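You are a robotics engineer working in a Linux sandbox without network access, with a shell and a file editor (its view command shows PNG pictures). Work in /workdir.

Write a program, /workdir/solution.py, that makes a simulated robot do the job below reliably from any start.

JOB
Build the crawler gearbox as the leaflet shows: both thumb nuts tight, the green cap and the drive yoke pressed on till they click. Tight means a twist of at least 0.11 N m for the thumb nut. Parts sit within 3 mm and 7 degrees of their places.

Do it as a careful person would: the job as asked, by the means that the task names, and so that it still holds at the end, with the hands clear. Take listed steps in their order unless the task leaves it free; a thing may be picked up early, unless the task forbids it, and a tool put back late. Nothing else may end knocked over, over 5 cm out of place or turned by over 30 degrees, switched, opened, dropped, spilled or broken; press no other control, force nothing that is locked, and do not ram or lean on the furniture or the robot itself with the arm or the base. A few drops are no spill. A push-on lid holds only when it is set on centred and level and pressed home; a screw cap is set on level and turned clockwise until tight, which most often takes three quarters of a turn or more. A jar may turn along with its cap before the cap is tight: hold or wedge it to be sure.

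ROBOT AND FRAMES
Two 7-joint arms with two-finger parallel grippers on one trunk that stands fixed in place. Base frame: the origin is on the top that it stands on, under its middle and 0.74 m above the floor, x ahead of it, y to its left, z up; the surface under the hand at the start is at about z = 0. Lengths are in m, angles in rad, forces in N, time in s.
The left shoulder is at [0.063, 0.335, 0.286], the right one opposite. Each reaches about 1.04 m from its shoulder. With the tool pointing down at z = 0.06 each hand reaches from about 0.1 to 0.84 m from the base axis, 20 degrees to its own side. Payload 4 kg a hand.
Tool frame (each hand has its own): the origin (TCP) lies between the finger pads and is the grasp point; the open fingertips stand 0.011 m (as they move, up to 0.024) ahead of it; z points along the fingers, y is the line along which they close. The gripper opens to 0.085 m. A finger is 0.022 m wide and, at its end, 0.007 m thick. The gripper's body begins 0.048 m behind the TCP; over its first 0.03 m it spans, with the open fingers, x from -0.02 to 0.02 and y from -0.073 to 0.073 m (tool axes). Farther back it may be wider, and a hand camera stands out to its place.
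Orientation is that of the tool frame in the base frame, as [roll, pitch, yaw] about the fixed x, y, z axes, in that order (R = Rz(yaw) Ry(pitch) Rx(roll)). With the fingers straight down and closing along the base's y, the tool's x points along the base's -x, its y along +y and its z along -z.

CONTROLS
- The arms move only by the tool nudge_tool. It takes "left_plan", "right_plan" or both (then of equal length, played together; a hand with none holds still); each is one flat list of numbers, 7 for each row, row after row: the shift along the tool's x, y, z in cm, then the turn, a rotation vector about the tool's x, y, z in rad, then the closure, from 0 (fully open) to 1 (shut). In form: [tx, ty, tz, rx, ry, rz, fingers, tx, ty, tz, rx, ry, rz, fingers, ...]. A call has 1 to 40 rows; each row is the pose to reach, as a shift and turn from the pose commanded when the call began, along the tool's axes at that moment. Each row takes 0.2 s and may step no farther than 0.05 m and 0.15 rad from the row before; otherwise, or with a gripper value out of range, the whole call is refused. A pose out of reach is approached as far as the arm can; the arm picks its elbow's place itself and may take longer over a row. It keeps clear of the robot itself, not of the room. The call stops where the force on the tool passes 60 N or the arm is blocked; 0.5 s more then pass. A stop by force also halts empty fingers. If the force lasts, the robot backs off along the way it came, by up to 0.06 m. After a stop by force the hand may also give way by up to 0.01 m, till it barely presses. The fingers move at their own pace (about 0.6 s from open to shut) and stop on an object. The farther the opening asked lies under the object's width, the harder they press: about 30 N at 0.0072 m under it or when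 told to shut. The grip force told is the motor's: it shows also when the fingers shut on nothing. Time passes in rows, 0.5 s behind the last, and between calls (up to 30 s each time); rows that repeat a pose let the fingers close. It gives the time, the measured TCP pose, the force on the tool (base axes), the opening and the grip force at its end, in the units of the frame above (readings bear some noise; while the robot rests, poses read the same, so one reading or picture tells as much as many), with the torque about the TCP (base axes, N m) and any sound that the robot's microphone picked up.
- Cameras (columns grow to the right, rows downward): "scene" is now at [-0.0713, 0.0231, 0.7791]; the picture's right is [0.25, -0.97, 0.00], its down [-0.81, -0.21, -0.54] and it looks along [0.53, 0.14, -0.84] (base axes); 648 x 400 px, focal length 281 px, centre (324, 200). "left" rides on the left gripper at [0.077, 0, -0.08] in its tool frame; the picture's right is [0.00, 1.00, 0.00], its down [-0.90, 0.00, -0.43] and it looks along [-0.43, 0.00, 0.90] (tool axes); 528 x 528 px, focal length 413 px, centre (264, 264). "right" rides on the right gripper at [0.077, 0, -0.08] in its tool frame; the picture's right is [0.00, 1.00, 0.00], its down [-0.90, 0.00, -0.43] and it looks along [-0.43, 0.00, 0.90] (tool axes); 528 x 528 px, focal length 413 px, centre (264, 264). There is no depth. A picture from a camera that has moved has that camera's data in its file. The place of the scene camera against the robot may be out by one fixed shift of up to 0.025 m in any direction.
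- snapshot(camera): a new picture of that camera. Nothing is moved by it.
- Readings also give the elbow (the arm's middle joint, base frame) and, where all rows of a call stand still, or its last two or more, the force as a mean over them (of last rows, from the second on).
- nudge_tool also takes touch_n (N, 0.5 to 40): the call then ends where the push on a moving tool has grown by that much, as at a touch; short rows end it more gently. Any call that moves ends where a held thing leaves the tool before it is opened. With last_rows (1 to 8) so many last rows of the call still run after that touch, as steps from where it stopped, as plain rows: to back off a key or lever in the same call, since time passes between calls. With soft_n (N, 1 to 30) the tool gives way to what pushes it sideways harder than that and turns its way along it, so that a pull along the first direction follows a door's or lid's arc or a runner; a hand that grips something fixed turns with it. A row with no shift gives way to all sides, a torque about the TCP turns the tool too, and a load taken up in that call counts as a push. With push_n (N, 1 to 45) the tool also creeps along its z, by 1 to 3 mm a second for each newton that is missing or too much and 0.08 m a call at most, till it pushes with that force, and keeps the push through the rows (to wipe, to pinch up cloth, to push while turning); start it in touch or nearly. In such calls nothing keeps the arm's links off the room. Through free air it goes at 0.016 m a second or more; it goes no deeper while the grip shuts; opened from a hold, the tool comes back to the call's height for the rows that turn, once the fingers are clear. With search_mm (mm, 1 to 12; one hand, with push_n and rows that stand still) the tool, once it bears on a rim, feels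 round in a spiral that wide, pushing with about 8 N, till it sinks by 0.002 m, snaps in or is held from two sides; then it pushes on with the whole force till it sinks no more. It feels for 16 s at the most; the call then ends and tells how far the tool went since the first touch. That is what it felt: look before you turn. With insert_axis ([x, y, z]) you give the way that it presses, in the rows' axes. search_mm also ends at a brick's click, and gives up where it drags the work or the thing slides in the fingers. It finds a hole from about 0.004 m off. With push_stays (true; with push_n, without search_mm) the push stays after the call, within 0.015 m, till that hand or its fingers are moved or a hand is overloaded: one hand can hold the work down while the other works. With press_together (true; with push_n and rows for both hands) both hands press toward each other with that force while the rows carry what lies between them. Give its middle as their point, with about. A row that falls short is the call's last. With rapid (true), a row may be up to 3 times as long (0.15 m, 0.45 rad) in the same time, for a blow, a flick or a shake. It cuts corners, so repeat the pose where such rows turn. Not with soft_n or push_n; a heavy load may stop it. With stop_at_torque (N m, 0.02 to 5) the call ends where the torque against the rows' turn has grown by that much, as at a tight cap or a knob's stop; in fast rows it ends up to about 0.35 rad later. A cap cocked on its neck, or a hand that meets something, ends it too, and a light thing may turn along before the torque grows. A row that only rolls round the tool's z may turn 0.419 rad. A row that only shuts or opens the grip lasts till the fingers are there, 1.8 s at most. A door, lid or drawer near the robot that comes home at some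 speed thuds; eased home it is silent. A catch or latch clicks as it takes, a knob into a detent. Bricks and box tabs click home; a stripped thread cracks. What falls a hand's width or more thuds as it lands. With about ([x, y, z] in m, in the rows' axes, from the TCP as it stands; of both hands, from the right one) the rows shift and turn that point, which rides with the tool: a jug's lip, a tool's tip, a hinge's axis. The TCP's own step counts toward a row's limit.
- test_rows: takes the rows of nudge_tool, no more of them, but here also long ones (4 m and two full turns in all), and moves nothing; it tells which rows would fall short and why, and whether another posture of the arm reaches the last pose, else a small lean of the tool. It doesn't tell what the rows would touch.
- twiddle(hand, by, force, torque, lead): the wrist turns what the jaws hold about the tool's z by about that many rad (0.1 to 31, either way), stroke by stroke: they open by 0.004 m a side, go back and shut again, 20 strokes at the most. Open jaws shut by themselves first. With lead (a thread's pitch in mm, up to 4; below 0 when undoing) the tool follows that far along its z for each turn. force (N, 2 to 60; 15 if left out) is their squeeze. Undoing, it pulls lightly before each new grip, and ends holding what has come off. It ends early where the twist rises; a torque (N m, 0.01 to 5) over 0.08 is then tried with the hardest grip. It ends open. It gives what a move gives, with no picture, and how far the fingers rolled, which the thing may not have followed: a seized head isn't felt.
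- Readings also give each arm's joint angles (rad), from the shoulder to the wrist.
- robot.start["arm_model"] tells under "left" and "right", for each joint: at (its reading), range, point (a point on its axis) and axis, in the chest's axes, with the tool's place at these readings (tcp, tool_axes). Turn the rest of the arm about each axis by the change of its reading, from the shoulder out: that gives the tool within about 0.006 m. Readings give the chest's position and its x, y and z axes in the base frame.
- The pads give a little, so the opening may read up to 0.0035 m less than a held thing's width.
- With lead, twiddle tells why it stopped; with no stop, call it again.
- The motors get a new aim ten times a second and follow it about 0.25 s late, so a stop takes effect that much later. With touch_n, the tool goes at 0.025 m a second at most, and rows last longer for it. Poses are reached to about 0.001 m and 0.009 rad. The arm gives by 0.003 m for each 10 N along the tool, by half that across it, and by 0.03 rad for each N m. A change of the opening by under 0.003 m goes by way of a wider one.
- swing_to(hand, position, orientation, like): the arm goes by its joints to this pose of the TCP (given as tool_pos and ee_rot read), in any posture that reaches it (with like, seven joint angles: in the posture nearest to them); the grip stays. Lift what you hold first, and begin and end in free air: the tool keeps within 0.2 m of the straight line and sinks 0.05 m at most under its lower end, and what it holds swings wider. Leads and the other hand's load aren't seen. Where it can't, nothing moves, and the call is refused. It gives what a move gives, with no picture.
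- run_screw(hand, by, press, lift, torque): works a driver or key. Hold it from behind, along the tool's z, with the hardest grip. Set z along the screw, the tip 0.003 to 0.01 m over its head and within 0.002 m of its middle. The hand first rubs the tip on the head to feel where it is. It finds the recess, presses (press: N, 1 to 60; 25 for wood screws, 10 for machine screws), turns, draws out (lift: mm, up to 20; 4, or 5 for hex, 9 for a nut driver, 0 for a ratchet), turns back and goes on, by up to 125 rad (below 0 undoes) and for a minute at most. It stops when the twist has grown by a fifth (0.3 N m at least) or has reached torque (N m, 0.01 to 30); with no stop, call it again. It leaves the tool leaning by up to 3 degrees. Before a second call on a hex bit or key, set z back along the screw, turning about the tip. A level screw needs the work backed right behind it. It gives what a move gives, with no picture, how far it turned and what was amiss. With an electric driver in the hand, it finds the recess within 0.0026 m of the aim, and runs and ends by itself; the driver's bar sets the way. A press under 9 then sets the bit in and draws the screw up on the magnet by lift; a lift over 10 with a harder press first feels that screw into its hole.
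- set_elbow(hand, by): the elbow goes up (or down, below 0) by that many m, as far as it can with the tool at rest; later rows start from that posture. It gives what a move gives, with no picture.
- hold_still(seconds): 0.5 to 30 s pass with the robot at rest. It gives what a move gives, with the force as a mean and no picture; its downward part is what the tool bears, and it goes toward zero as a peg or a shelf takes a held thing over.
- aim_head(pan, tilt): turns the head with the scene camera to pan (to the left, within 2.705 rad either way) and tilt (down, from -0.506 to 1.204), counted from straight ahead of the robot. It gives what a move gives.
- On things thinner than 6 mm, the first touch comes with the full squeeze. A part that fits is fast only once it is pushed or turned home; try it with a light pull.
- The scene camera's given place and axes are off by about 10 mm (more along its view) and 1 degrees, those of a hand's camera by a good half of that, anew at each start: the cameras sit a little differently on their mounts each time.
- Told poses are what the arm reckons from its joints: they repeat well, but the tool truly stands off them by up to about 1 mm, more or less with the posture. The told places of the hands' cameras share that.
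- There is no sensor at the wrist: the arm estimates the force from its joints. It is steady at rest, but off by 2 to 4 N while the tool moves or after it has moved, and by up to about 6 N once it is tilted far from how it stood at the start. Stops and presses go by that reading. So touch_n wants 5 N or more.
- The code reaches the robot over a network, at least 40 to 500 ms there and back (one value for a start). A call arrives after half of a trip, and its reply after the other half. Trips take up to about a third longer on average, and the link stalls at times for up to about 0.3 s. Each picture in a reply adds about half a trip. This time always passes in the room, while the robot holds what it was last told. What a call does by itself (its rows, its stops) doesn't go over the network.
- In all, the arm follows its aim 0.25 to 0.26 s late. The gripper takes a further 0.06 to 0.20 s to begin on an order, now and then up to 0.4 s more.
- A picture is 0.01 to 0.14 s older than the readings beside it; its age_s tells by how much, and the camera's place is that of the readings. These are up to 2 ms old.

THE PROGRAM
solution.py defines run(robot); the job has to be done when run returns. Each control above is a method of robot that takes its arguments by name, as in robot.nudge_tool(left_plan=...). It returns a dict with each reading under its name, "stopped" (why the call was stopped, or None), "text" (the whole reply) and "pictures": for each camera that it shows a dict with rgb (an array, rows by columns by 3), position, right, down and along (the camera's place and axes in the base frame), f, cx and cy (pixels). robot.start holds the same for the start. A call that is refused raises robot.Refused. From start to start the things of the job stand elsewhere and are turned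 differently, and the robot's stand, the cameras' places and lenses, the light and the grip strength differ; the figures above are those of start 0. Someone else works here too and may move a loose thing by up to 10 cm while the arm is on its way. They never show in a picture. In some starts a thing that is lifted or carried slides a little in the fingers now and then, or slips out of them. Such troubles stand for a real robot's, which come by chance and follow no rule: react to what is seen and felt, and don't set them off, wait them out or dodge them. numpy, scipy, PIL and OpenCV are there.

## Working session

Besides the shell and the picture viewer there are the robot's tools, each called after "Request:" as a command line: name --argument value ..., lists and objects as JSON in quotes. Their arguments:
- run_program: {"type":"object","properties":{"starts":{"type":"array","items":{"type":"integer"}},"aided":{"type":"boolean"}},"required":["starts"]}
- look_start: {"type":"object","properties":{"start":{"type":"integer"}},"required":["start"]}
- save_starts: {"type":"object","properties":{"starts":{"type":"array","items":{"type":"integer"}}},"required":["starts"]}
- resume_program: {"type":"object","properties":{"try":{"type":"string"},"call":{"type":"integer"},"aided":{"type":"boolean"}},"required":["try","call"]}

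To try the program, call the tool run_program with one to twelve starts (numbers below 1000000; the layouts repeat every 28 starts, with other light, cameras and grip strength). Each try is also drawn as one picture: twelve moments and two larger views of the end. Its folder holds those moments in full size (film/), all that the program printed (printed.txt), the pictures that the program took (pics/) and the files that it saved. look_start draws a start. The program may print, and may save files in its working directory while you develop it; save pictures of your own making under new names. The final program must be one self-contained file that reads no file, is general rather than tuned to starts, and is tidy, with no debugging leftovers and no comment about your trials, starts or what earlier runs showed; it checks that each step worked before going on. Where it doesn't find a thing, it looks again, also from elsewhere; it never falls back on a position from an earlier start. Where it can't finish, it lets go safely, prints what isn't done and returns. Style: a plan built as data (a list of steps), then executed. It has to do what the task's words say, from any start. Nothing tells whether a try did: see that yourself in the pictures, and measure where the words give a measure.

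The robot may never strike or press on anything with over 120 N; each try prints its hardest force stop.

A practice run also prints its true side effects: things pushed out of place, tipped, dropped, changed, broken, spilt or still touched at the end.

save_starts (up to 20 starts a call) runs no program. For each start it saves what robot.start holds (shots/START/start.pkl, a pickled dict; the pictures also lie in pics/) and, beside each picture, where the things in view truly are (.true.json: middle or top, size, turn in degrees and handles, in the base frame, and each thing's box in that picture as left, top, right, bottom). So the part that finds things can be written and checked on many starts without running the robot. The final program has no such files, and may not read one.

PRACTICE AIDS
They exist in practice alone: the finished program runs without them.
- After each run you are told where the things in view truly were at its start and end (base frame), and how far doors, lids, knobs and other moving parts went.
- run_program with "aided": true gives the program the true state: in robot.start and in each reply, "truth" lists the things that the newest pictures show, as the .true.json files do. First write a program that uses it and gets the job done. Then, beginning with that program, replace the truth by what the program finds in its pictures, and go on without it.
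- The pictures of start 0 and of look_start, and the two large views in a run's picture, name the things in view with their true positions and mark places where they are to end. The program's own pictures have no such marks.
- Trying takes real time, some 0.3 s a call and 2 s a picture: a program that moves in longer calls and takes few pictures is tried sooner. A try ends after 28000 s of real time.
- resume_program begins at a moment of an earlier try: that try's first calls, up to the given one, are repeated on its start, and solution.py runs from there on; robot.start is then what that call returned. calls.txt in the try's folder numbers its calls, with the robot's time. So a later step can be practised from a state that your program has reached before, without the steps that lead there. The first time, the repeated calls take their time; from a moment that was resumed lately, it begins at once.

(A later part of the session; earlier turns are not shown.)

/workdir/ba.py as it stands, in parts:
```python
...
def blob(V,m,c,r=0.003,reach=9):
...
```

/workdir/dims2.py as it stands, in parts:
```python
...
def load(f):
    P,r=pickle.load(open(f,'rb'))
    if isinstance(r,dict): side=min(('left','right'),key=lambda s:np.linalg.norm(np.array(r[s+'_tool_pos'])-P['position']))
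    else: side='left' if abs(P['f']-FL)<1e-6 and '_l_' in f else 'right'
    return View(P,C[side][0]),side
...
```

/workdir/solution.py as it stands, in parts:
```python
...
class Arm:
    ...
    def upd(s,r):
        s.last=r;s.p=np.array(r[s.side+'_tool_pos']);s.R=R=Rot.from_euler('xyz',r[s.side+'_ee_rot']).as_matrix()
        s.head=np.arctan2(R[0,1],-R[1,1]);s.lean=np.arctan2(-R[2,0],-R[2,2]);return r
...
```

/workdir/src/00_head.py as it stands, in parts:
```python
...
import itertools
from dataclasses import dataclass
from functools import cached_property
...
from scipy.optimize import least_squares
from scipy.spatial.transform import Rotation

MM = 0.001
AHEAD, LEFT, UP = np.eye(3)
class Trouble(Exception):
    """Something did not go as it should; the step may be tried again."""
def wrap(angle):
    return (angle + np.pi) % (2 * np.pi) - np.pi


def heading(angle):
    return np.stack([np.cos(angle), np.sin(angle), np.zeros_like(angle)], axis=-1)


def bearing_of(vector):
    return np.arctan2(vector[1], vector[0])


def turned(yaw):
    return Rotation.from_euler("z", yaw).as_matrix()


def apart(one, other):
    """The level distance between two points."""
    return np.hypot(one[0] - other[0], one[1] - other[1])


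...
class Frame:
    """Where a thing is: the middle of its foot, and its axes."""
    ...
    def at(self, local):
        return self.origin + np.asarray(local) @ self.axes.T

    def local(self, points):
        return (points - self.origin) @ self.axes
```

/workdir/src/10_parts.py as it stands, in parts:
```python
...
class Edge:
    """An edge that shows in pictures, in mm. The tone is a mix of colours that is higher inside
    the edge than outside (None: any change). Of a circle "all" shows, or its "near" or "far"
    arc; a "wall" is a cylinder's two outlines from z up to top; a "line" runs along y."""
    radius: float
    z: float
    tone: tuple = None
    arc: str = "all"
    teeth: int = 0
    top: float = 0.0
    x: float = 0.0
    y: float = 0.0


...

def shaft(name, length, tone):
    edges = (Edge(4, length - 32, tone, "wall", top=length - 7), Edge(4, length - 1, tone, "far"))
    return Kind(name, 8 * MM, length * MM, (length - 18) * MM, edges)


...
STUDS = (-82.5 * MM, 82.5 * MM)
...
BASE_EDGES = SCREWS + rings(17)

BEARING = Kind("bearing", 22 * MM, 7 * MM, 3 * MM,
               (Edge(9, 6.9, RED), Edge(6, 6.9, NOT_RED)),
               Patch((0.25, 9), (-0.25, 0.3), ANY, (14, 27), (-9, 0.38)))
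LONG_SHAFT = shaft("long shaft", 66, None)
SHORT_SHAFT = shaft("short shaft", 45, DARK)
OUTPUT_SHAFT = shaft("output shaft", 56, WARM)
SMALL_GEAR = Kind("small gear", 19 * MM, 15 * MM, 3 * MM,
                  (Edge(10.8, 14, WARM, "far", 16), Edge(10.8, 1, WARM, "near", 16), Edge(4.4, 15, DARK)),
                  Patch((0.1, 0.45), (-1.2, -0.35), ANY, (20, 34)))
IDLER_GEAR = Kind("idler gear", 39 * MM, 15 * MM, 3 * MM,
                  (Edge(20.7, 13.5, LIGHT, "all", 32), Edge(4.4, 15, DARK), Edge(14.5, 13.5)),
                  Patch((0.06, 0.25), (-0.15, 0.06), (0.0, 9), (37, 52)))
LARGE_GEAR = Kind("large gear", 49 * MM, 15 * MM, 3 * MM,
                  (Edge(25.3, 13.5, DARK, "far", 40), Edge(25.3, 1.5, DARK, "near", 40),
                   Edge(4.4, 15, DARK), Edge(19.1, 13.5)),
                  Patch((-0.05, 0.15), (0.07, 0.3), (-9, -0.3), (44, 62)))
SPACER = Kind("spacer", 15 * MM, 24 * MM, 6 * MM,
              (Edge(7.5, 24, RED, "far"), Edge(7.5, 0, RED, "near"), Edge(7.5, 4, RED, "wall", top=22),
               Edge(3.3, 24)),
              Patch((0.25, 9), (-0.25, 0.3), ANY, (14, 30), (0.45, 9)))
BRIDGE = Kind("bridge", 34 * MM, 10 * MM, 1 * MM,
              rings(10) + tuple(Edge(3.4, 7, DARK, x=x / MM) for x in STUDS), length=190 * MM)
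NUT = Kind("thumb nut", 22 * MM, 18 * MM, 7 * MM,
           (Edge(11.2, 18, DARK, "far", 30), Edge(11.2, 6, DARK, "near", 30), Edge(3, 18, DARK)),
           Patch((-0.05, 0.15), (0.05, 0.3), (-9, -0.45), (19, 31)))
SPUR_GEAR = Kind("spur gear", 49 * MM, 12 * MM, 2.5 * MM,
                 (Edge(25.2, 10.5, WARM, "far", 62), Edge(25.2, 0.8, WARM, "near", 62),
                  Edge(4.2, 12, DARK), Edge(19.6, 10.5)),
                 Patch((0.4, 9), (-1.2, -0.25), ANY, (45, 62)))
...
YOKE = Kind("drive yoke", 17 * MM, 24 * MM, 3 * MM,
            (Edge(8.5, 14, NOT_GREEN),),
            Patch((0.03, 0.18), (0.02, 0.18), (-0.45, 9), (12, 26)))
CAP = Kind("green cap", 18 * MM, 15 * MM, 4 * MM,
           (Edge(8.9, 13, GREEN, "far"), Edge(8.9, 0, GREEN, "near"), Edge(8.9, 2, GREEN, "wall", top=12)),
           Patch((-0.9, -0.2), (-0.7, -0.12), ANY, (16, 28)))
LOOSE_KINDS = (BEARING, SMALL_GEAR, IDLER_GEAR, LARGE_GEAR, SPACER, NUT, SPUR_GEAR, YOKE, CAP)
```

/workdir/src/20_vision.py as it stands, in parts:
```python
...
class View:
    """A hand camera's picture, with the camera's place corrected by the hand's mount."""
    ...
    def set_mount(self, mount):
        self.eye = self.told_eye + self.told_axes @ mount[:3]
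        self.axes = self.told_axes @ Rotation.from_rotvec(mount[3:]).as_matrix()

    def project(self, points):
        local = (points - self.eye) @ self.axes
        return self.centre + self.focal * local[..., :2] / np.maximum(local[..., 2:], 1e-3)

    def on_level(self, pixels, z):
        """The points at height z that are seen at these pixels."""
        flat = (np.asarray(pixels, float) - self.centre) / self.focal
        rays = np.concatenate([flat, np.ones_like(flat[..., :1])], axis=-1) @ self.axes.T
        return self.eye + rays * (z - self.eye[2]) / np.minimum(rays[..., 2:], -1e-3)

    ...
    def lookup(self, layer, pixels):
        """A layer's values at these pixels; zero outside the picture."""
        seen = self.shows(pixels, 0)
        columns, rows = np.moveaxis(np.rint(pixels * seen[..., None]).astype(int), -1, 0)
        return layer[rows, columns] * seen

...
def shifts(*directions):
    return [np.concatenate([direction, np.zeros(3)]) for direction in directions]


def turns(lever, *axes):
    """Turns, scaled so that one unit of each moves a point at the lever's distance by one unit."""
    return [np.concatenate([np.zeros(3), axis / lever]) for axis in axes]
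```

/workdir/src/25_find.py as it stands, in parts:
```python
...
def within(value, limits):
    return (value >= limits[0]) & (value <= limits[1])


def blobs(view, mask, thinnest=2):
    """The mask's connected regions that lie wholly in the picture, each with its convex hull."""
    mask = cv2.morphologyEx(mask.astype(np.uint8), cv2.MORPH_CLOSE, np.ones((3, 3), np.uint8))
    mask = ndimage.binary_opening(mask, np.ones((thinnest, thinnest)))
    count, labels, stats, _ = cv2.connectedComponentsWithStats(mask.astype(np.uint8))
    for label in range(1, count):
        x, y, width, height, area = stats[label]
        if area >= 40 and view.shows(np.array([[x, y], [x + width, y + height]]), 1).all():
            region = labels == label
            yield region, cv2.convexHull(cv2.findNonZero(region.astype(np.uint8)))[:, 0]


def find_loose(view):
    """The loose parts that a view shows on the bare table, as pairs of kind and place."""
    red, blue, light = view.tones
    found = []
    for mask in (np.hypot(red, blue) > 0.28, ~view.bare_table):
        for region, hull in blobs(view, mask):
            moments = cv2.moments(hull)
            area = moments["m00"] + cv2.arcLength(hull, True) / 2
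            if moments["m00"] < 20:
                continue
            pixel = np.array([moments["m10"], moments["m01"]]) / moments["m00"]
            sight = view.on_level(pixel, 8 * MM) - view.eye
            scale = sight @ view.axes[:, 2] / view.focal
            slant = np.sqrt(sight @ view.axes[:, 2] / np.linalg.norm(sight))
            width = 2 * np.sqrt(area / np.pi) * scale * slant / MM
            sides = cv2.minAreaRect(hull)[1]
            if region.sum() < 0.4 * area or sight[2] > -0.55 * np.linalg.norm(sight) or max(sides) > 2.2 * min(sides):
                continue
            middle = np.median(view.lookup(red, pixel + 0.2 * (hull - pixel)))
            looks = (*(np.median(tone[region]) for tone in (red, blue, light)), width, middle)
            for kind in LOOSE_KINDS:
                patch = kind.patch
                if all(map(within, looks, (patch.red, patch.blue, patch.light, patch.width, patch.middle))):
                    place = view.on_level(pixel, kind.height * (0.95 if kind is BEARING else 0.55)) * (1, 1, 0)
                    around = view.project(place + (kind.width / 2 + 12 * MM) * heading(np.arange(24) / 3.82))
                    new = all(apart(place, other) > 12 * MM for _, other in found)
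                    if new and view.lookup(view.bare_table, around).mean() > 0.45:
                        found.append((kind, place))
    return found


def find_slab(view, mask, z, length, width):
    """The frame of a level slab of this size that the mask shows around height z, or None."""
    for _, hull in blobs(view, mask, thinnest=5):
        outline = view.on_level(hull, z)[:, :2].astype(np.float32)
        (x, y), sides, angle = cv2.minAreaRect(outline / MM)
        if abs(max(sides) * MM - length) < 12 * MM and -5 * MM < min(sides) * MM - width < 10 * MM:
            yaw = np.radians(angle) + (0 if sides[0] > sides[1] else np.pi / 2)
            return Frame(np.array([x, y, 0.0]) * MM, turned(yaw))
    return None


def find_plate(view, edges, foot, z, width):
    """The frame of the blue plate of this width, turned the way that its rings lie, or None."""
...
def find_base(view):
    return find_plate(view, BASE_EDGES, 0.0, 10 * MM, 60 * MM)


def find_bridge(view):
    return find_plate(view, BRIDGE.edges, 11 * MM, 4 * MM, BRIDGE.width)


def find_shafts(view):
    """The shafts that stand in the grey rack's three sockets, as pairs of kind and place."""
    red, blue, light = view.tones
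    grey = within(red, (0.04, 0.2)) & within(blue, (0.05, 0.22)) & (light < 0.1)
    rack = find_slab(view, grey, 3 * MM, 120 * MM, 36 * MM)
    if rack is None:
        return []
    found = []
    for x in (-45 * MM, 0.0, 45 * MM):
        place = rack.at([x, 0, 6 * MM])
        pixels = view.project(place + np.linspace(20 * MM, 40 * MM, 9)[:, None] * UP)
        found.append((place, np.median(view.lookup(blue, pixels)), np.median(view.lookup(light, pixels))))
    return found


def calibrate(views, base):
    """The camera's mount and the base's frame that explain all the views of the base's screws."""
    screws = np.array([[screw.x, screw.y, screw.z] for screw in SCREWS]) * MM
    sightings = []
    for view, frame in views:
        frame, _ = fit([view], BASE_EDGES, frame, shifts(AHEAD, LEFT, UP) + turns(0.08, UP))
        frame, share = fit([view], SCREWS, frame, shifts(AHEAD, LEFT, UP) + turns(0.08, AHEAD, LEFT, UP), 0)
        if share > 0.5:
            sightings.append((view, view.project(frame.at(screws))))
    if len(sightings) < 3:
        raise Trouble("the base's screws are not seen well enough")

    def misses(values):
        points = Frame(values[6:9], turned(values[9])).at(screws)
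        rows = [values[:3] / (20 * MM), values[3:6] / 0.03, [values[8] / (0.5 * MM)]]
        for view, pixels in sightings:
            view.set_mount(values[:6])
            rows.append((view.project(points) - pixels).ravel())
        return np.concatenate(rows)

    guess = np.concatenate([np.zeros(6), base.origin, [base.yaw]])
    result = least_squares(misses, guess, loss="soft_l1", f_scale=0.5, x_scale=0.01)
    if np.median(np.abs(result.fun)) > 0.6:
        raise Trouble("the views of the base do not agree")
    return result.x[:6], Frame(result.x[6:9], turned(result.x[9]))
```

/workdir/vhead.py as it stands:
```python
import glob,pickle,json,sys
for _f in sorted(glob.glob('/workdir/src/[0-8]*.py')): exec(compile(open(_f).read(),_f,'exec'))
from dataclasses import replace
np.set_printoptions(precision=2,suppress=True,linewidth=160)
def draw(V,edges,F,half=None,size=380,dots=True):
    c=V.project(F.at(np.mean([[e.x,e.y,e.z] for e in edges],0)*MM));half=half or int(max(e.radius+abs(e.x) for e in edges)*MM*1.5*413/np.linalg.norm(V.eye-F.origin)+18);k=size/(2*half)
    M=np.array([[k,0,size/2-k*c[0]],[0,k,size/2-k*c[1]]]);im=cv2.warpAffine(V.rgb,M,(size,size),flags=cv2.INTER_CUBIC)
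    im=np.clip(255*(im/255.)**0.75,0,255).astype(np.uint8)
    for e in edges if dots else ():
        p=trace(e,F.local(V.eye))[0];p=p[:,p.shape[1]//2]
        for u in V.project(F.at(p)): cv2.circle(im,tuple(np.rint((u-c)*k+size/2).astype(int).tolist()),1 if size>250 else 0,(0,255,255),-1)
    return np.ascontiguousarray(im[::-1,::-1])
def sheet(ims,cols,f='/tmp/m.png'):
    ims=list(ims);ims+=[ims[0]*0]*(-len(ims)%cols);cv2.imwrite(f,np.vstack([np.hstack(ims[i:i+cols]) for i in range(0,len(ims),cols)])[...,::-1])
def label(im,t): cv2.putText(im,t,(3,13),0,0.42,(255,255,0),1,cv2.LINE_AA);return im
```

```bash
cd /workdir && python3 - <<'EOF'
s=open('src/25_find.py').read()
a=s.index("def find_loose(");b=s.index("def find_slab(")
s=s[:a]+'''def find_loose(view):
    """The loose parts that a view shows standing on the bare table."""
    red, blue, light = view.tones
    vivid = (np.abs(red) > 0.22) | (blue < -0.3)
    regions = list(blobs(view, vivid))
    regions += [blob for blob in blobs(view, ~view.bare_table) if vivid[blob[0]].mean() < 0.08]
    found = []
    for region, hull in regions:
        moments, sides = cv2.moments(hull), cv2.minAreaRect(hull)[1]
        area = moments["m00"] + cv2.arcLength(hull, True) / 2
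        if moments["m00"] < 20 or region.sum() < 0.4 * area or max(sides) > 2.2 * min(sides):
            continue
        pixel = np.array([moments["m10"], moments["m01"]]) / moments["m00"]
        sight = view.on_level(pixel, 8 * MM) - view.eye
        depth, distance = sight @ view.axes[:, 2], np.linalg.norm(sight)
        if sight[2] > -0.55 * distance:
            continue
        width = 2 * np.sqrt(area / np.pi * depth / distance) * depth / view.focal / MM
        middle = np.median(view.lookup(red, pixel + 0.2 * (hull - pixel)))
        looks = (*(np.median(tone[region]) for tone in (red, blue, light)), width, middle)
        for kind in LOOSE_KINDS:
            if all(map(within, looks, astuple(kind.patch))):
                place = view.on_level(pixel, max(7 * MM, 0.55 * kind.height)) * (1, 1, 0)
                around = view.project(place + (kind.width / 2 + 12 * MM) * CIRCLE)
                if view.lookup(view.bare_table, around).mean() > 0.45:
                    found.append(Part(kind, Frame(place, np.eye(3))))
    return found


'''+s[b:]
a=s.index("def find_bridge(");b=s.index("def calibrate(")
s=s[:a]+'''def find_bridge(view):
    frame = find_plate(view, BRIDGE.edges, 11 * MM, 4 * MM, BRIDGE.width)
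    return [Part(BRIDGE, frame)] if frame else []


def find_rack(view):
    red, blue, light = view.tones
    grey = within(red, (0.04, 0.2)) & within(blue, (0.045, 0.22)) & (light < 0.1)
    return find_slab(view, grey, 3 * MM, 141 * MM, 43 * MM)


def find_shafts(views, rack):
    """The shafts in the rack's sockets: the brass one, and of the others the dark one is short."""
    found = []
    for x in (-45 * MM, 0.0, 45 * MM):
        place = rack.at([x, 0, 6 * MM])
        column = place + np.linspace(25 * MM, 42 * MM, 9)[:, None] * UP
        tones = [[np.median(view.lookup(tone, view.project(column))) for tone in view.tones] for view in views]
        found.append((np.median(tones, axis=0), Frame(place, np.eye(3))))
    brass, *others = sorted(found, key=lambda item: item[0][1])
    dark, silver = sorted(others, key=lambda item: item[0][2])
    return [Part(OUTPUT_SHAFT, brass[1]), Part(SHORT_SHAFT, dark[1]), Part(LONG_SHAFT, silver[1])]


'''+s[b:]
s=s.replace('''def calibrate(views, base):
    """The camera's mount and the base's frame that explain all the views of the base's screws."""''','''def calibrate(views):
    """The camera's mount and the base's frame that explain all the views of the base's screws."""''')
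s=s.replace('''    for view, frame in views:
        frame, _ = fit([view], BASE_EDGES, frame, shifts''','''    for view in views:
        base = find_base(view)
        if base is None:
            continue
        frame, _ = fit([view], BASE_EDGES, base, shifts''').replace("sightings.append((view, view.project(frame.at(screws))))","sightings.append((view, view.project(frame.at(screws))))\n            guess = np.concatenate([np.zeros(6), base.origin, [base.yaw]])").replace("    guess = np.concatenate([np.zeros(6), base.origin, [base.yaw]])\n    result","    result")
open('src/25_find.py','w').write(s)
s=open('src/00_head.py').read()
s=s.replace("from dataclasses import dataclass","from dataclasses import astuple, dataclass, replace").replace("from scipy.spatial.transform","from scipy.spatial import cKDTree\nfrom scipy.spatial.transform")
s=s.replace('''def bearing_of(''','''CIRCLE = heading(np.arange(24) * np.pi / 12)


def bearing_of(''')
s=s.replace('''        return (points - self.origin) @ self.axes
''','''        return (points - self.origin) @ self.axes

    def carrying(self, inner):
        """The frame that is given in this one's axes."""
        return Frame(self.at(inner.origin), self.axes @ inner.axes)

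    def relative(self, other):
        """Another frame, given in this one's axes."""
        return Frame(self.local(other.origin), self.axes.T @ other.axes)
''')
open('src/00_head.py','w').write(s)
s=open('src/10_parts.py').read()
s=s.replace('''def shaft(name''','''@dataclass(eq=False)
class Part:
    kind: Kind
    frame: Frame


@dataclass(frozen=True)
class Step:
    """One part's way into the gearbox: its place along the base, the height of its foot when it
    is home, the height of the pin or pocket that it goes onto, and what makes it fast."""
    name: str
    kind: Kind
    x: float
    seat: float
    mouth: float
    fastening: str = None


def shaft(name''').replace('''22 * MM, 7 * MM, 3 * MM,''','''22 * MM, 7 * MM, 3.3 * MM,''')
s=s.rstrip()+'''

PLAN = [
    Step("first lower bearing", BEARING, FIRST, 14 * MM, 17 * MM),
    Step("middle lower bearing", BEARING, MIDDLE, 14 * MM, 17 * MM),
    Step("output lower bearing", BEARING, OUTPUT, 14 * MM, 17 * MM),
    Step("long shaft", LONG_SHAFT, FIRST, 6 * MM, 21 * MM),
    Step("short shaft", SHORT_SHAFT, MIDDLE, 6 * MM, 21 * MM),
    Step("output shaft", OUTPUT_SHAFT, OUTPUT, 6 * MM, 21 * MM),
    Step("small gear", SMALL_GEAR, FIRST, 21 * MM, 72 * MM),
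    Step("idler gear", IDLER_GEAR, MIDDLE, 21 * MM, 51 * MM),
    Step("large gear", LARGE_GEAR, OUTPUT, 21 * MM, 62 * MM),
    Step("first spacer", SPACER, STUDS[0], 14 * MM, 60 * MM),
    Step("second spacer", SPACER, STUDS[1], 14 * MM, 60 * MM),
    Step("bridge", BRIDGE, 0.0, 38 * MM, 72 * MM),
    Step("first upper bearing", BEARING, FIRST, 45 * MM, 72 * MM),
    Step("middle upper bearing", BEARING, MIDDLE, 45 * MM, 51 * MM),
    Step("output upper bearing", BEARING, OUTPUT, 45 * MM, 62 * MM),
    Step("first thumb nut", NUT, STUDS[0], 45 * MM, 60 * MM, "screw"),
    Step("second thumb nut", NUT, STUDS[1], 45 * MM, 60 * MM, "screw"),
    Step("spur gear", SPUR_GEAR, FIRST, 52 * MM, 72 * MM),
    Step("drive yoke", YOKE, OUTPUT, 52 * MM, 62 * MM, "snap"),
    Step("green cap", CAP, FIRST, 64 * MM, 72 * MM, "snap"),
]


'''
open('src/10_parts.py','w').write(s)
EOF
cat > src/30_table.py <<'EOF'
# ---------------------------------------------------------------------------
# What stands on the table
# ---------------------------------------------------------------------------

CELL = 5 * MM
SHOULDERS = {"left": np.array([0.063, 0.335, 0.286]), "right": np.array([0.063, -0.335, 0.286])}


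def spread(low, high, step=4 * MM):
    return np.linspace(low, high, int(np.ceil((high - low) / step)) + 1)


def cylinder(place, radius, height):
    """Points on the wall and the top of an upright cylinder."""
    circle = heading(spread(0, 2 * np.pi, 4 * MM / radius))
    wall = [place + radius * circle + z * UP for z in spread(0, height)]
    return np.concatenate(wall + [place + r * circle + height * UP for r in spread(0, radius)])


def block(frame, length, width, height):
    """Points that fill a block standing on the frame's origin."""
    sides = spread(-length / 2, length / 2), spread(-width / 2, width / 2), spread(0, height, 6 * MM)
    return frame.at(np.stack(np.meshgrid(*sides), axis=-1).reshape(-1, 3))


def outline(part):
    if part.kind is BRIDGE:
        return block(part.frame, BRIDGE.length, BRIDGE.width, BRIDGE.height)
    return cylinder(part.frame.origin, part.kind.width / 2, part.kind.height)


def robot_body():
    """The head's post with its foot and its overhanging plate, and the arms' pedestals."""
    plate = Frame(np.array([0.04, 0, 0.08]), np.eye(3))
    return np.concatenate([cylinder(np.zeros(3), 0.052, 0.012), cylinder(np.zeros(3), 0.032, 0.5),
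                           block(plate, 0.08, 0.05, 0.03)]
                          + [cylinder(place * (1, 1, 0), 0.048, 0.35) for place in SHOULDERS.values()])


class Table:
    """The loose parts, the parts built in so far, and all else that the hands must keep clear of."""

    def __init__(self):
        x, y = np.meshgrid(np.arange(-0.1, 0.75, CELL), np.arange(-0.6, 0.6, CELL), indexing="ij")
        self.cells = np.stack([x, y, np.zeros_like(x)], axis=-1)
        self.loose, self.built = [], []
        self.fixed = robot_body()

    def map_out(self, views, base, rack):
        """Whatever hides the table and is no part of the job counts as an obstacle; a wide
        sheet of paper behind the base is a leaflet that leans back."""
        bare, paper = np.zeros((2,) + self.cells.shape[:2], bool)
        for view in views:
            red, blue, light = view.tones
            pixels = view.project(self.cells)
            bare |= view.lookup(view.bare_table, pixels)
            paper |= view.lookup((red > 0.06) & (np.abs(blue) < 0.12) & (light > -0.15), pixels)
        fixtures = [block(base, 0.216, 0.08, 6 * MM), block(base, 0.19, 0.06, 17 * MM),
                    block(rack, 0.14, 0.044, 4 * MM), block(rack, 0.105, 0.016, 14 * MM)]
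        fixtures += [cylinder(base.at([x, 0, 0]), 3 * MM, 60 * MM) for x in STUDS]
        known = np.concatenate(fixtures + [robot_body()] + [outline(part) for part in self.loose])
        near_known = cKDTree(known[:, :2]).query(self.cells[..., :2], distance_upper_bound=0.012)[0] < 0.012
        other = ndimage.binary_opening(~bare & ~near_known, np.ones((2, 2)))
        leaflet = other & ndimage.binary_closing(paper, np.ones((7, 7))) & (self.cells[..., 0] > base.origin[0])
        leaflet = ndimage.binary_opening(leaflet, np.ones((9, 15)))
        behind = np.cumsum(np.cumsum(leaflet, axis=0) > 0, axis=0) * CELL
        slope = ndimage.maximum_filter(2.75 * behind, size=(3, 7))
        sheet = within(slope, (CELL, 0.32))
        heights = [self.cells[other] + z * UP for z in (0.01, 0.02, 0.03)]
        heights += [self.cells[sheet] + (slope[sheet, None] - drop) * UP for drop in (0.0, 0.007)]
        self.fixed = np.concatenate(fixtures + heights + [robot_body()])

    def note(self, view):
        """Bring the list of loose parts up to date with a view."""
        seen = find_loose(view) + find_bridge(view)
        for part in list(self.loose):
            spot = part.frame.origin + part.kind.height / 2 * UP + 0.4 * part.kind.width * CIRCLE
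            if view.lookup(view.bare_table, view.project(spot)).all() and part.kind.patch:
                self.loose.remove(part)
        for new in seen:
            if any(part.kind is new.kind is BRIDGE for part in self.built):
                continue
            same = [part for part in self.loose if apart(part.frame.origin, new.frame.origin) < 14 * MM
                    or part.kind is new.kind is BRIDGE]
            if same:
                same[0].kind, same[0].frame = new.kind, new.frame
            else:
                self.loose.append(new)

    def obstacles(self, without=None):
        parts = [outline(part) for part in self.loose + self.built if part is not without]
        return cKDTree(np.concatenate([self.fixed] + parts))


EOF
cat > src/40_hand.py <<'EOF'
# ---------------------------------------------------------------------------
# The hands
# ---------------------------------------------------------------------------

FULL_OPENING = 0.0851
UPPER_ARM, FOREARM, WRIST = 0.4208, 0.3143, 0.3095
OPEN_ZONE = np.array([[0.22, -0.17], [0.33, 0.17]])
ABOVE_ALL = 0.40


@dataclass(frozen=True)
class Pose:
    """A pose of the tool: head is the way to its camera's side, toward which it may lean."""
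    position: np.ndarray
    head: float
    lean: float = 0.0

    @cached_property
    def frame(self):
        axes = Rotation.from_euler("yz", [self.lean, self.head]).as_matrix() * (1, -1, -1)
        return Frame(self.position, axes)

    def moved(self, shift):
        return replace(self, position=self.position + shift)

    def back(self, distance):
        return self.moved(-distance * self.frame.axes[:, 2])

    def at_height(self, z):
        return self.moved((z - self.position[2]) * UP)

    @property
    def gate(self):
        """The nearest pose in the middle of the table, where the hand is free to turn."""
        return replace(self, position=np.append(np.clip(self.position[:2], *OPEN_ZONE), self.position[2]))


def fingertip_lead(opening):
    """How far the fingertips stand ahead of the TCP."""
    return np.interp(opening / MM, (0, 8, 17, 25, 34, 51, 68, 85), (24, 24.3, 24.4, 23.7, 23.1, 20.6, 16.8, 11)) * MM


def gripper_spheres(opening):
    """Spheres (x, y, z, radius) in the tool's frame that cover fingers, body, wrist and camera."""
    tip, half = fingertip_lead(opening) / MM, opening / 2 / MM
    spheres = [(x * side, (half + out) * finger, tip - back, radius)
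               for finger in (-1, 1) for side in (-1, 1)
               for x, out, back, radius in ((2.5, 3.5, 3, 3.5), (7.5, 3.5, 3, 3.5), (6, 5, 12, 5), (5, 7, 23, 7),
                                            (6, 13, 37, 11), (6, 20, 54, 14), (4, 18, 74, 17))]
    spheres += [(0, 0, -z, radius) for z, radius in ((72, 24), (105, 42), (140, 46), (190, 48), (250, 48), (310, 55))]
    spheres += [(x, y, -95, 22) for x in (55, 80) for y in (-12, 12)]
    return np.array(spheres) * MM


def room(poses, opening, obstacles):
    """The least distance between the gripper at any of these poses and the obstacles."""
    spheres = gripper_spheres(opening)
    centres = np.array([pose.frame.at(spheres[:, :3]) for pose in poses])
    return (obstacles.query(centres, distance_upper_bound=0.08)[0] - spheres[:, 3]).min()


class Hand:
    """One arm with its gripper and camera. It keeps its own measure of where the base is."""

    def __init__(self, robot, side):
        self.robot, self.side, self.shoulder = robot, side, SHOULDERS[side]
        self.sign = 1 if side == "left" else -1
        self.mount, self.base = np.zeros(6), None
        self.closure, self.parked = 0.0, False
        self.read(robot.start)
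        self.aim = self.pose

    def read(self, reply):
        axes = Rotation.from_euler("xyz", reply[self.side + "_ee_rot"]).as_matrix()
        self.tool = Frame(np.array(reply[self.side + "_tool_pos"], float), axes)
        self.pose = Pose(self.tool.origin, np.arctan2(axes[0, 1], -axes[1, 1]), np.arctan2(-axes[2, 0], -axes[2, 2]))
        self.opening = reply[self.side + "_opening"]
        return reply

    def joints(self, pose):
        """The arm's plain posture at a pose, with the elbow up; None where it is out of reach."""
        along = pose.frame.axes[:, 2]
        wrist = pose.position - WRIST * along - self.shoulder
        span, azimuth = np.linalg.norm(wrist), bearing_of(wrist)
        if not 0.252 < span < 0.722:
            return None
        elbow = np.pi - np.arccos((UPPER_ARM ** 2 + FOREARM ** 2 - span ** 2) / (2 * UPPER_ARM * FOREARM))
        raised = np.arccos(wrist[2] / span) - np.arcsin(FOREARM * np.sin(elbow) / span)
        forearm = np.sin(raised + elbow) * heading(azimuth) + np.cos(raised + elbow) * UP
        bend, roll = np.arccos(forearm @ along), wrap(pose.head - azimuth)
        if bend > 2.0 or abs(roll) > 2.75:
            return None
        return [azimuth, raised, 0.0, elbow, 0.0, bend, roll]

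    def line(self, start, end, step):
        """Poses on the straight way from start to end, turned so that the wrist does not wind up."""
        first, last = (bearing_of(pose.position - self.shoulder) for pose in (start, end))
        turn = wrap(end.head - last) - wrap(start.head - first) + wrap(last - first)
        if abs(wrap(turn)) < 0.1:
            turn = wrap(turn)
        count = np.ceil(max(np.linalg.norm(end.position - start.position) / step,
                            np.hypot(turn, end.lean - start.lean) / 0.13, 1))
        return [Pose(start.position + (end.position - start.position) * share, start.head + turn * share,
                     start.lean + (end.lean - start.lean) * share) for share in np.arange(1, count + 1) / count]

    def rows(self, poses):
        rows = []
        for pose in poses:
            step = self.aim.frame.relative(pose.frame)
            rows += [*(step.origin * 100), *Rotation.from_matrix(step.axes).as_rotvec(), self.closure]
        return {self.side + "_plan": [float(value) for value in rows]}

    def play(self, poses, **options):
        """Run through the poses till one call stops; gives the last reply."""
        for first in range(0, len(poses), 40):
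            chunk = poses[first:first + 40]
            reply = self.read(self.robot.nudge_tool(**self.rows(chunk), **options))
            short = np.linalg.norm(self.pose.position - chunk[-1].position) > 8 * MM
            if reply["stopped"] or short or "push_n" in options:
                self.aim = self.pose
                break
            self.aim = chunk[-1]
        return reply

    def glide(self, *waypoints, step=0.035):
        """Go through free air by straight lines."""
        poses = [self.aim]
        for waypoint in waypoints:
            poses += self.line(poses[-1], waypoint, step)
        reply = self.play(poses[1:] + poses[-1:])
        if reply["stopped"] or np.linalg.norm(self.pose.position - poses[-1].position) > 8 * MM:
            raise Trouble(f"the {self.side} hand did not get there: {reply['stopped'] or 'out of reach'}")

    def swing(self, pose):
        """Go by the joints, which ends exactly at the pose and in the plain posture."""
        like = self.joints(pose)
        if like is None:
            raise Trouble(f"out of the {self.side} hand's reach")
        angles = Rotation.from_matrix(pose.frame.axes).as_euler("xyz")
        reply = self.read(self.robot.swing_to(hand=self.side, position=pose.position.tolist(),
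                                              orientation=angles.tolist(), like=[float(j) for j in like]))
        self.aim = self.pose if reply["stopped"] else pose
        if reply["stopped"]:
            raise Trouble(f"the {self.side} hand did not get there: {reply['stopped']}")

    def travel(self, pose):
        """Go to a pose above the things on the table, turning only over the table's middle."""
        z = max(self.aim.position[2], pose.position[2])
        start, end = self.aim.at_height(z).gate, pose.at_height(z).gate
        if self.parked:
            self.swing(replace(end, lean=0.0).at_height(ABOVE_ALL))
            self.parked = False
            self.glide(replace(pose.gate, lean=0.0), pose.gate, pose)
        else:
            self.glide(self.aim.at_height(z), start, replace(start, lean=0.0), replace(end, lean=0.0), end,
                       pose.at_height(z), pose)
        self.swing(pose)

    def park(self):
        if not self.parked:
            if self.aim.position[2] < 0.25:
                self.glide(self.aim.gate, replace(self.aim.gate, lean=0.0))
            self.glide(self.aim.at_height(max(ABOVE_ALL, self.aim.position[2])))
            self.swing(Pose(np.array([0.5, 0.37 * self.sign, 0.6]), 0.0, -0.6))
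            self.parked = True

    def feel(self, pose, force=6.0, step=2.5 * MM):
        """Go slowly toward a pose; tells whether a touch ended the way."""
        start = self.aim
        reply = self.play(self.line(start, pose, step) + [pose], touch_n=force)
        if reply["stopped"]:
            way = pose.position - start.position
            self.aim = start.moved(way * ((self.pose.position - start.position) @ way) / (way @ way))
        return bool(reply["stopped"])

    def grip(self, opening):
        self.closure = float(np.clip(1 - opening / FULL_OPENING, 0, 1))
        return self.play([self.aim] * 3)

    def look(self):
        self.play([self.aim] * 2)
        return View(self.robot.snapshot(camera=self.side)["pictures"][self.side], self.mount)


EOF
cat > src/50_job.py <<'EOF'
# ---------------------------------------------------------------------------
# The job
# ---------------------------------------------------------------------------

SURVEY = ((0.34, 0.12, 1.57), (0.34, 0.30, -1.57), (0.22, 0.22, 0.0), (0.20, 0.02, -0.3))
CALIBRATION = ((0.17, -1.57), (0.17, 0.0), (0.17, 1.57), (0.17, -2.8), (0.125, -1.57), (0.125, 0.0))
SLACK = 12 * MM
CRUISE = 85 * MM
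TRIES = 6


@dataclass
class Grasp:
    """A part in a hand: its frame in the tool's axes, and how it first looked there."""
    hand: Hand
    kind: Kind
    hold: Frame
    looked: np.ndarray = None

    @property
    def frame(self):
        return self.hand.tool.carrying(self.hold)

    def pose_for(self, place, head):
        """The tool's pose that has the part's foot at this place."""
        pose = Pose(np.zeros(3), head, self.hand.aim.lean)
        return pose.moved(place - pose.frame.at(self.hold.origin))


def grasp_pose(kind, place, head, lean):
    """Where the tool takes a part. Leaning, it holds it nearer to the fingertips' lower corners."""
    aside = max(0.0, 11 * MM - (kind.tip - 1 * MM) / np.sin(lean)) if lean else 0.0
    pose = Pose(place + kind.tip * UP, head, lean)
    return pose.moved(-aside * pose.frame.axes[:, 0]).back(fingertip_lead(kind.width))


class Job:
    def __init__(self, robot):
        self.robot = robot
        self.hands = [Hand(robot, "left"), Hand(robot, "right")]
        self.table = Table()
        self.grasp = None

    def use(self, hand):
        for other in self.hands:
            if other is not hand:
                other.park()

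    # Looking over the table

    def survey(self):
        views = []
        for hand in self.hands:
            self.use(hand)
            hand.grip(FULL_OPENING)
            own = []
            for x, y, head in SURVEY:
                pose = Pose(np.array([x, y * hand.sign, 0.33]), head * hand.sign)
                (hand.glide if own else hand.travel)(pose)
                own.append(hand.look())
            if hand.base is None:
                self.calibrate(hand, views + own)
                for view in own:
                    view.set_mount(hand.mount)
            views += own
        racks = [(view, find_rack(view)) for view in views]
        racks = [(view, rack) for view, rack in racks if rack]
        if not racks:
            raise Trouble("the shafts' rack is not seen")
        rack = min(racks, key=lambda item: apart(item[0].eye, item[1].origin))[1]
        built = [part.kind for part in self.table.built]
        self.table.loose = [part for part in find_shafts([view for view, _ in racks], rack) if part.kind not in built]
        for view in views:
            self.table.note(view)
        self.table.map_out(views, self.hands[0].base, rack)

    def calibrate(self, hand, survey):
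        bases = [base for base in map(find_base, survey) if base]
        if not bases:
            raise Trouble("the gearbox's base is not seen")
        middle = np.median([base.origin for base in bases], axis=0)
        views = []
        for z, head in CALIBRATION:
            head *= hand.sign
            hand.travel(Pose(middle + z * UP + (0.47 * z - 0.04) * heading(head), head))
            views.append(hand.look())
        hand.mount, hand.base = calibrate(views)

    # Fetching a part

    def choose_approach(self, part):
        """The hand and the pose with which a part is best taken: upright, with room to spare."""
        kind, obstacles = part.kind, self.table.obstacles(without=part)
        heads = part.frame.yaw + np.arange(0, 2 * np.pi, np.pi if kind is BRIDGE else np.pi / 12)
        options = []
        for lean in (0.0, 0.25, 0.45, 0.65):
            for hand, head in itertools.product(self.hands, heads):
                pose = grasp_pose(kind, part.frame.origin, head, lean)
                above = pose.back(0.1)
                way = [pose] + hand.line(pose, above, 0.012) + hand.line(above, above.gate, 0.03)
                postures = [hand.joints(step) for step in way]
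                if None in postures:
                    continue
                spare = room(way, kind.width + SLACK, obstacles)
                usual = abs(wrap(head + hand.sign * np.pi / 2))
                cost = (12 - min(spare / MM, 12) + 0.5 * hand.parked + 0.5 * usual + 8 * lean
                        + 3 * max(0, abs(postures[0][6]) - 2) + 8 * max(0, abs(postures[0][3] - 1.7) - 0.6))
                if spare > 1.5 * MM:
                    options.append((cost, hand, pose))
            if options and min(option[0] for option in options) < 9 + 8 * lean:
                break
        if not options:
            raise Trouble(f"there is no room to take the {kind.name}")
        return min(options, key=lambda option: option[0])[1:]

    def locate(self, hand, part, pose):
        """Measure a part from straight above and from over its grasp; gives its frame."""
        kind, above = part.kind, pose.back(0.1)
        beyond = above.moved(-0.055 * heading(pose.head))
        fits = hand.joints(beyond) and room([beyond], kind.width + SLACK, self.table.obstacles()) > 8 * MM
        hand.travel(beyond if fits else above)
        views = [hand.look()]
        known = part.frame.origin
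        self.table.note(views[0])
        if part not in self.table.loose or part.kind is not kind or apart(known, part.frame.origin) > 8 * MM:
            raise Trouble(f"the {kind.name} is not where it was")
        turning = turns(0.08, UP) if kind is BRIDGE else []
        frame, _ = fit(views, kind.edges, part.frame, shifts(AHEAD, LEFT) + turning, 4 * MM)
        head = pose.head + wrap(frame.yaw - part.frame.yaw)
        hand.glide(above)
        hand.swing(grasp_pose(kind, frame.origin, head, pose.lean).back(0.045))
        views.append(hand.look())
        frame, _ = fit(views, kind.edges, frame, shifts(AHEAD, LEFT, UP) + turning)
        if min(fit([view], kind.edges, frame, shifts(AHEAD, LEFT), 0)[1] for view in views) < 0.3:
            self.table.note(views[1])
            raise Trouble(f"the {kind.name} is not seen clearly")
        return frame

    def pick(self, kind):
        parts = [part for part in self.table.loose if part.kind is kind]
        if not parts:
            self.survey()
            raise Trouble(f"no {kind.name} was in sight")
        part = min(parts, key=lambda part: apart(part.frame.origin, self.hands[0].base.origin))
        hand, pose = self.choose_approach(part)
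        self.use(hand)
        hand.grip(kind.width + SLACK)
        frame = self.locate(hand, part, pose)
        pose = grasp_pose(kind, frame.origin, hand.aim.head, pose.lean)
        hand.glide(pose.back(0.03))
        if hand.feel(pose, step=4 * MM):
            raise Trouble(f"the fingers touched something beside the {kind.name}")
        hand.grip(0)
        if abs(hand.opening - kind.width) > 4.5 * MM:
            raise Trouble(f"the fingers did not close on the {kind.name}")
        self.table.loose.remove(part)
        hold = hand.tool.relative(frame)
        self.grasp = Grasp(hand, kind, Frame(hold.origin * (1, 0, 1), hold.axes))
        self.grasp.looked = self.in_hand()
        hand.glide(pose.back(0.02), step=0.01)
        hand.glide(pose.back((CRUISE - frame.origin[2]) / np.cos(pose.lean)))
        self.watch()

    def in_hand(self):
        """Where the held part seems to be, in the tool's axes."""
        hand = self.grasp.hand
        view = hand.look()
        frame, _ = fit([view], self.grasp.kind.edges, self.grasp.frame, shifts(*self.grasp.frame.axes.T[:2]))
        return hand.tool.local(frame.origin)

    def watch(self):
        if self.grasp.hand.opening < self.grasp.kind.width - 4.5 * MM:
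            raise Trouble("slipped")
        return self.in_hand() - self.grasp.looked

    # Building a part in

    def insert(self, step):
        grasp, hand = self.grasp, self.grasp.hand
        head = hand.base.yaw + (0 if hand.side == "left" else np.pi)
        home = grasp.pose_for(hand.base.at([step.x, 0, step.seat]), head)
        hand.travel(home.back(CRUISE - step.seat))
        if step.mouth + 8 * MM < CRUISE:
            hand.glide(home.back(step.mouth + 8 * MM - step.seat))
            hand.swing(hand.aim)
        self.watch()
        for _ in range(4):
            hand.feel(home.back(-2 * MM))
            if grasp.frame.origin[2] - hand.base.origin[2] < step.seat + 1.2 * MM:
                return
            hand.play([hand.aim] * 3, push_n=10, search_mm=3)
            home = hand.aim.at_height(home.position[2])
            if grasp.frame.origin[2] - hand.base.origin[2] < step.seat + 1.2 * MM:
                return
        raise Trouble(f"the {step.name} does not go home")

    def let_go(self):
        grasp, hand = self.grasp, self.grasp.hand
        hand.grip(grasp.kind.width + 8 * MM)
        self.grasp = None
        hand.glide(hand.aim.back(0.02), step=0.01)
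        hand.glide(hand.aim.at_height(max(0.115, hand.aim.position[2])))

    def do(self, step):
        self.pick(step.kind)
        hand = self.grasp.hand
        self.insert(step)
        self.let_go()
        hand.look()
        self.table.built.append(Part(step.kind, Frame(hand.base.at([step.x, 0, step.seat]), hand.base.axes)))


EOF
cat > src/90_run.py <<'EOF'
def run(robot):
    job = Job(robot)
    job.survey()
    for step in PLAN:
        job.do(step)
EOF
cat > dev_tail.py <<'EOF'

# ---- dev tail ----
import pickle as _pk, os as _os, traceback as _tb
np.set_printoptions(precision=1, suppress=True, linewidth=200)
_LOG=[];_S={'n':0,'calls':0,'tag':'init','job':None}
def log(*a):
    with open('log.txt','a') as f: print(*a,file=f)
class _Robot:
    def __init__(s,r): s._r=r;s.start=r.start;s.Refused=r.Refused
    def __getattr__(s,name):
        f=getattr(s._r,name)
        def g(**k):
            _S['calls']+=1;r=f(**k)
            side=k.get('hand') or ('left' if 'left_plan' in k else 'right')
            opt={a:b for a,b in k.items() if a not in('left_plan','right_plan','hand','position','orientation','like','camera')}
            extra=[l for l in r['text'].split('\n') if not any(l.startswith(p) for p in('left_','right_','clock','chest','head pan'))]
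            if name!='snapshot' and (opt or r['stopped'] or 'sound' in r['text'] or 'heard' in r['text']):
                log('  #%d'%_S['calls'],name,opt,'t%.0f'%r['clock'],np.array(r[side+'_tool_pos'])*1000,'F',r[side+'_wrist_force'],'M',r[side+'_moment'],'w%.1f'%(r[side+'_opening']*1000),' | '.join(extra)[:420])
            return r
        return g
_look=Hand.look
def look(s):
    v=_look(s);_S['n']+=1;j=_S['job'];g=j.grasp if j else None
    pic=dict(rgb=v.rgb,f=v.focal,cx=v.centre[0]+.5,cy=v.centre[1]+.5,position=v.told_eye,right=v.told_axes[:,0],down=v.told_axes[:,1],along=v.told_axes[:,2])
    _pk.dump(dict(pic=pic,mount=s.mount,side=s.side,tool=(s.tool.origin,s.tool.axes),base=s.base and (s.base.origin,s.base.axes),opening=s.opening,held=g and (g.kind.name,g.hold.origin,g.hold.axes)),open('v%03d_%s.pkl'%(_S['n'],_S['tag']),'wb'))
    return v
Hand.look=look
def _wrapm(cls,name,after):
    f=getattr(cls,name)
    def g(s,*a,**k):
        r=f(s,*a,**k);after(s,r,*a);return r
    setattr(cls,name,g)
_wrapm(Job,'calibrate',lambda s,r,h,*a:log('cal',h.side,h.mount*1000,h.base.origin*1000,round(h.base.yaw,4)))
_wrapm(Job,'survey',lambda s,r:log('survey',[(p.kind.name,*np.round(p.frame.origin[:2]*1000).astype(int).tolist()) for p in s.table.loose]))
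_wrapm(Job,'choose_approach',lambda s,r,p:log(' approach',p.kind.name,p.frame.origin*1000,r[0].side,'head %.2f lean %.2f'%(wrap(r[1].head),r[1].lean)))
_wrapm(Job,'locate',lambda s,r,h,p,*a:log(' located v%d'%_S['n'],r.origin*1000,'yaw %.3f'%r.yaw))
_wrapm(Job,'in_hand',lambda s,r:log(' in_hand v%d'%_S['n'],np.round((r-s.grasp.hold.origin)*1000,2).tolist(),'hold',s.grasp.hold.origin*1000,'w%.1f'%(s.grasp.hand.opening*1000),'aimerr',(s.grasp.hand.pose.position-s.grasp.hand.aim.position)*1000))
def _felt(s,r,*a,**k):
    g=_S['job'].grasp
    if g: log('   foot',s.base.local(g.frame.origin)*1000)
_wrapm(Hand,'feel',_felt)
_KINDS={k.name:k for k in [s.kind for s in PLAN]}
_pp=lambda L:[(p.kind.name,p.frame.origin,p.frame.axes) for p in L]
_up=lambda L:[Part(_KINDS[n],Frame(o,a)) for n,o,a in L]
def _save(job,i):
    _pk.dump(dict(i=i,calls=_S['calls'],n=_S['n'],fixed=job.table.fixed,loose=_pp(job.table.loose),built=_pp(job.table.built),hands=[(h.mount,h.base.origin,h.base.axes,h.closure,h.parked,astuple(h.aim)) for h in job.hands]),open('state%02d.pkl'%i,'wb'))
def _load(job,f):
    d=_pk.load(open(f,'rb'));job.table.fixed=d['fixed'];job.table.loose=_up(d['loose']);job.table.built=_up(d['built']);_S['calls']=d['calls'];_S['n']=d['n']
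    for h,(m,o,a,c,p,aim) in zip(job.hands,d['hands']): h.mount=m;h.base=Frame(o,a);h.closure=c;h.parked=p;h.aim=Pose(*aim)
    return d['i']
def run(robot):
    robot=_Robot(robot);job=_S['job']=Job(robot);first=0
    try:
        if RESUME: first=_load(job,RESUME)
        else: job.survey()
        for i,step in list(enumerate(PLAN))[first:LAST]:
            _save(job,i);_S['tag']='%02d'%i;log('STEP',i,step.name,'call',_S['calls']);job.do(step)
        _save(job,LAST);log('END call',_S['calls'])
    except Exception:
        log(_tb.format_exc()[-700:]);print(_tb.format_exc()[-200:])
EOF
cat > build.sh <<'EOF'
#!/bin/bash
# build.sh [dev LAST [RESUME]]
cd /workdir; cat src/*.py > solution.py
if [ "$1" = dev ]; then echo "LAST=${2:-20};RESUME='$3'" >> solution.py; cat dev_tail.py >> solution.py; fi
python3 -c "import ast;ast.parse(open('solution.py').read())"
EOF
chmod +x build.sh
cat > t_map.py <<'EOF'
from vhead import *
import time
for side in('left','right'):
    fs=sorted(glob.glob(f'runs/007_start0/cal_{side}*'));Vs=[View(pickle.load(open(f,'rb'))[0],np.zeros(6)) for f in fs]
    t=time.time();print([find_base(V) is not None for V in Vs]);m,b=calibrate(Vs);print(m*1000,b.origin*1000,b.yaw,time.time()-t,pickle.load(open(f'/tmp/cal3_{side}.pkl','rb'))[0]*1000)
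ims=[]
class Rb: start=pickle.load(open('shots/0/start.pkl','rb'))
for d in sorted(glob.glob('runs/010_start*')):
    Vs=[View(pickle.load(open(f,'rb'))[0],np.zeros(6)) for f in sorted(glob.glob(d+'/sv_*'))]
    J=Job(Rb);T=J.table;racks=[(v,find_rack(v)) for v in Vs];racks=[r for r in racks if r[1]]
    T.loose=find_shafts([r[0] for r in racks],racks[0][1]);t=time.time()
    for v in Vs:T.note(v)
    T.map_out(Vs,[b for b in map(find_base,Vs) if b][0],racks[0][1]);out=[]
    im=np.zeros((270,380,3),np.uint8);P=T.obstacles().data;P=P[np.argsort(P[:,2])]
    px=lambda P:(np.clip(((0.75-P[...,0])*315).astype(int),0,269),np.clip(((0.6-P[...,1])*315).astype(int),0,379))
    im[px(P)]=cv2.applyColorMap(np.clip(40+P[:,2:]*700,0,255).astype(np.uint8),cv2.COLORMAP_JET)[:,0,::-1];im=cv2.dilate(im,np.ones((2,2)))
    for p in T.loose:
        try:
            h,pose=J.choose_approach(p);a=px(p.frame.origin);b=px(p.frame.origin+0.04*heading(pose.head))
            cv2.line(im,(int(a[1]),int(a[0])),(int(b[1]),int(b[0])),(255,255,255) if h.side=='left' else (255,0,255))
            if pose.lean: out.append(f'{p.kind.name}{p.frame.origin[:2]}:{pose.lean}')
        except Trouble: out.append(f'NO {p.kind.name}{p.frame.origin[:2]}')
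    print(d[9:],len(T.loose),len(racks),round(time.time()-t,1),*out);ims.append(label(im,d[9:]))
sheet(ims,4)
EOF
python3 t_map.py
```

```text
[True, False, False, True, False, False, True, True, True, True, True, True, True, True]
[-1.38 -2.84 -2.69  1.1  -6.35 -0.03] [275.74   7.79  -0.  ] -1.5744275583500236 2.5409557819366455 [-1.55 -2.85 -2.1   1.87 -5.56 -2.1 ]
[False, False, False, True, False, False, True, True, True, True, True, False, True, True]Traceback (most recent call last):
  File "/workdir/t_map.py", line 5, in <module>
    t=time.time();print([find_base(V) is not None for V in Vs]);m,b=calibrate(Vs);print(m*1000,b.origin*1000,b.yaw,time.time()-t,pickle.load(open(f'/tmp/cal3_{side}.pkl','rb'))[0]*1000)
                                                                    ~~~~~~~~~^^^^
  File "/workdir/src/25_find.py", line 127, in calibrate
    raise Trouble("the views of the base do not agree")
vhead.Trouble: the views of the base do not agree
```

```bash
cd /workdir && cat > t3.py <<'EOF'
from vhead import *
for side in('right',):
    fs=sorted(glob.glob(f'runs/007_start0/cal_{side}*'));Vs=[View(pickle.load(open(f,'rb'))[0],np.zeros(6)) for f in fs]
    for V,f in zip(Vs,fs):
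        red,blue,_=V.tones;slab=find_slab(V,(red<-0.1)&(blue>0.25),0.01,0.19,0.06)
        if slab is None: continue
        o=[fit([V],BASE_EDGES,Frame(slab.origin,turned(slab.yaw+fl)),shifts(AHEAD,LEFT)+turns(0.08,UP)) for fl in(0,np.pi)]
        b=max(o,key=lambda r:r[1])[0]
        F,q=fit([V],BASE_EDGES,b,shifts(AHEAD,LEFT,UP)+turns(0.08,UP));F2,q2=fit([V],SCREWS,F,shifts(AHEAD,LEFT,UP)+turns(0.08,AHEAD,LEFT,UP),0)
        print(f[-14:],np.array([x[1] for x in o]),round(b.yaw,2),F.origin*1000,round(q,2),F2.origin*1000,round(q2,2))
EOF
python3 t3.py
```

```text
ht_0.105_0.pkl [0.36 0.34] 1.57 [282.95  12.88   1.79] 0.49 [282.94  12.6    2.14] 0.59
0.105_3.14.pkl [0.36 0.36] -1.57 [271.85   2.97   1.77] 0.42 [271.7    2.36   3.17] 0.64
0.17_-0.78.pkl [0.47 0.44] 1.57 [284.8    7.53   2.86] 0.61 [284.74   7.05   2.82] 0.79
0.17_-1.57.pkl [0.46 0.46] -1.57 [282.65   3.1    2.06] 0.53 [282.53   2.27   3.18] 0.88
_0.17_0.78.pkl [0.4  0.46] -1.57 [277.87  15.57   3.82] 0.87 [277.91  15.59   3.96] 0.91
ght_0.17_0.pkl [0.48 0.46] 1.57 [282.96  12.94   2.57] 0.58 [283.13  12.23   3.48] 0.78
_0.17_2.36.pkl [0.46 0.52] -1.57 [269.99   8.     3.17] 0.85 [270.26   7.99   2.92] 0.87
_0.17_3.14.pkl [0.46 0.5 ] -1.57 [271.88   2.63   3.4 ] 0.85 [271.86   2.64   3.65] 0.83
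```

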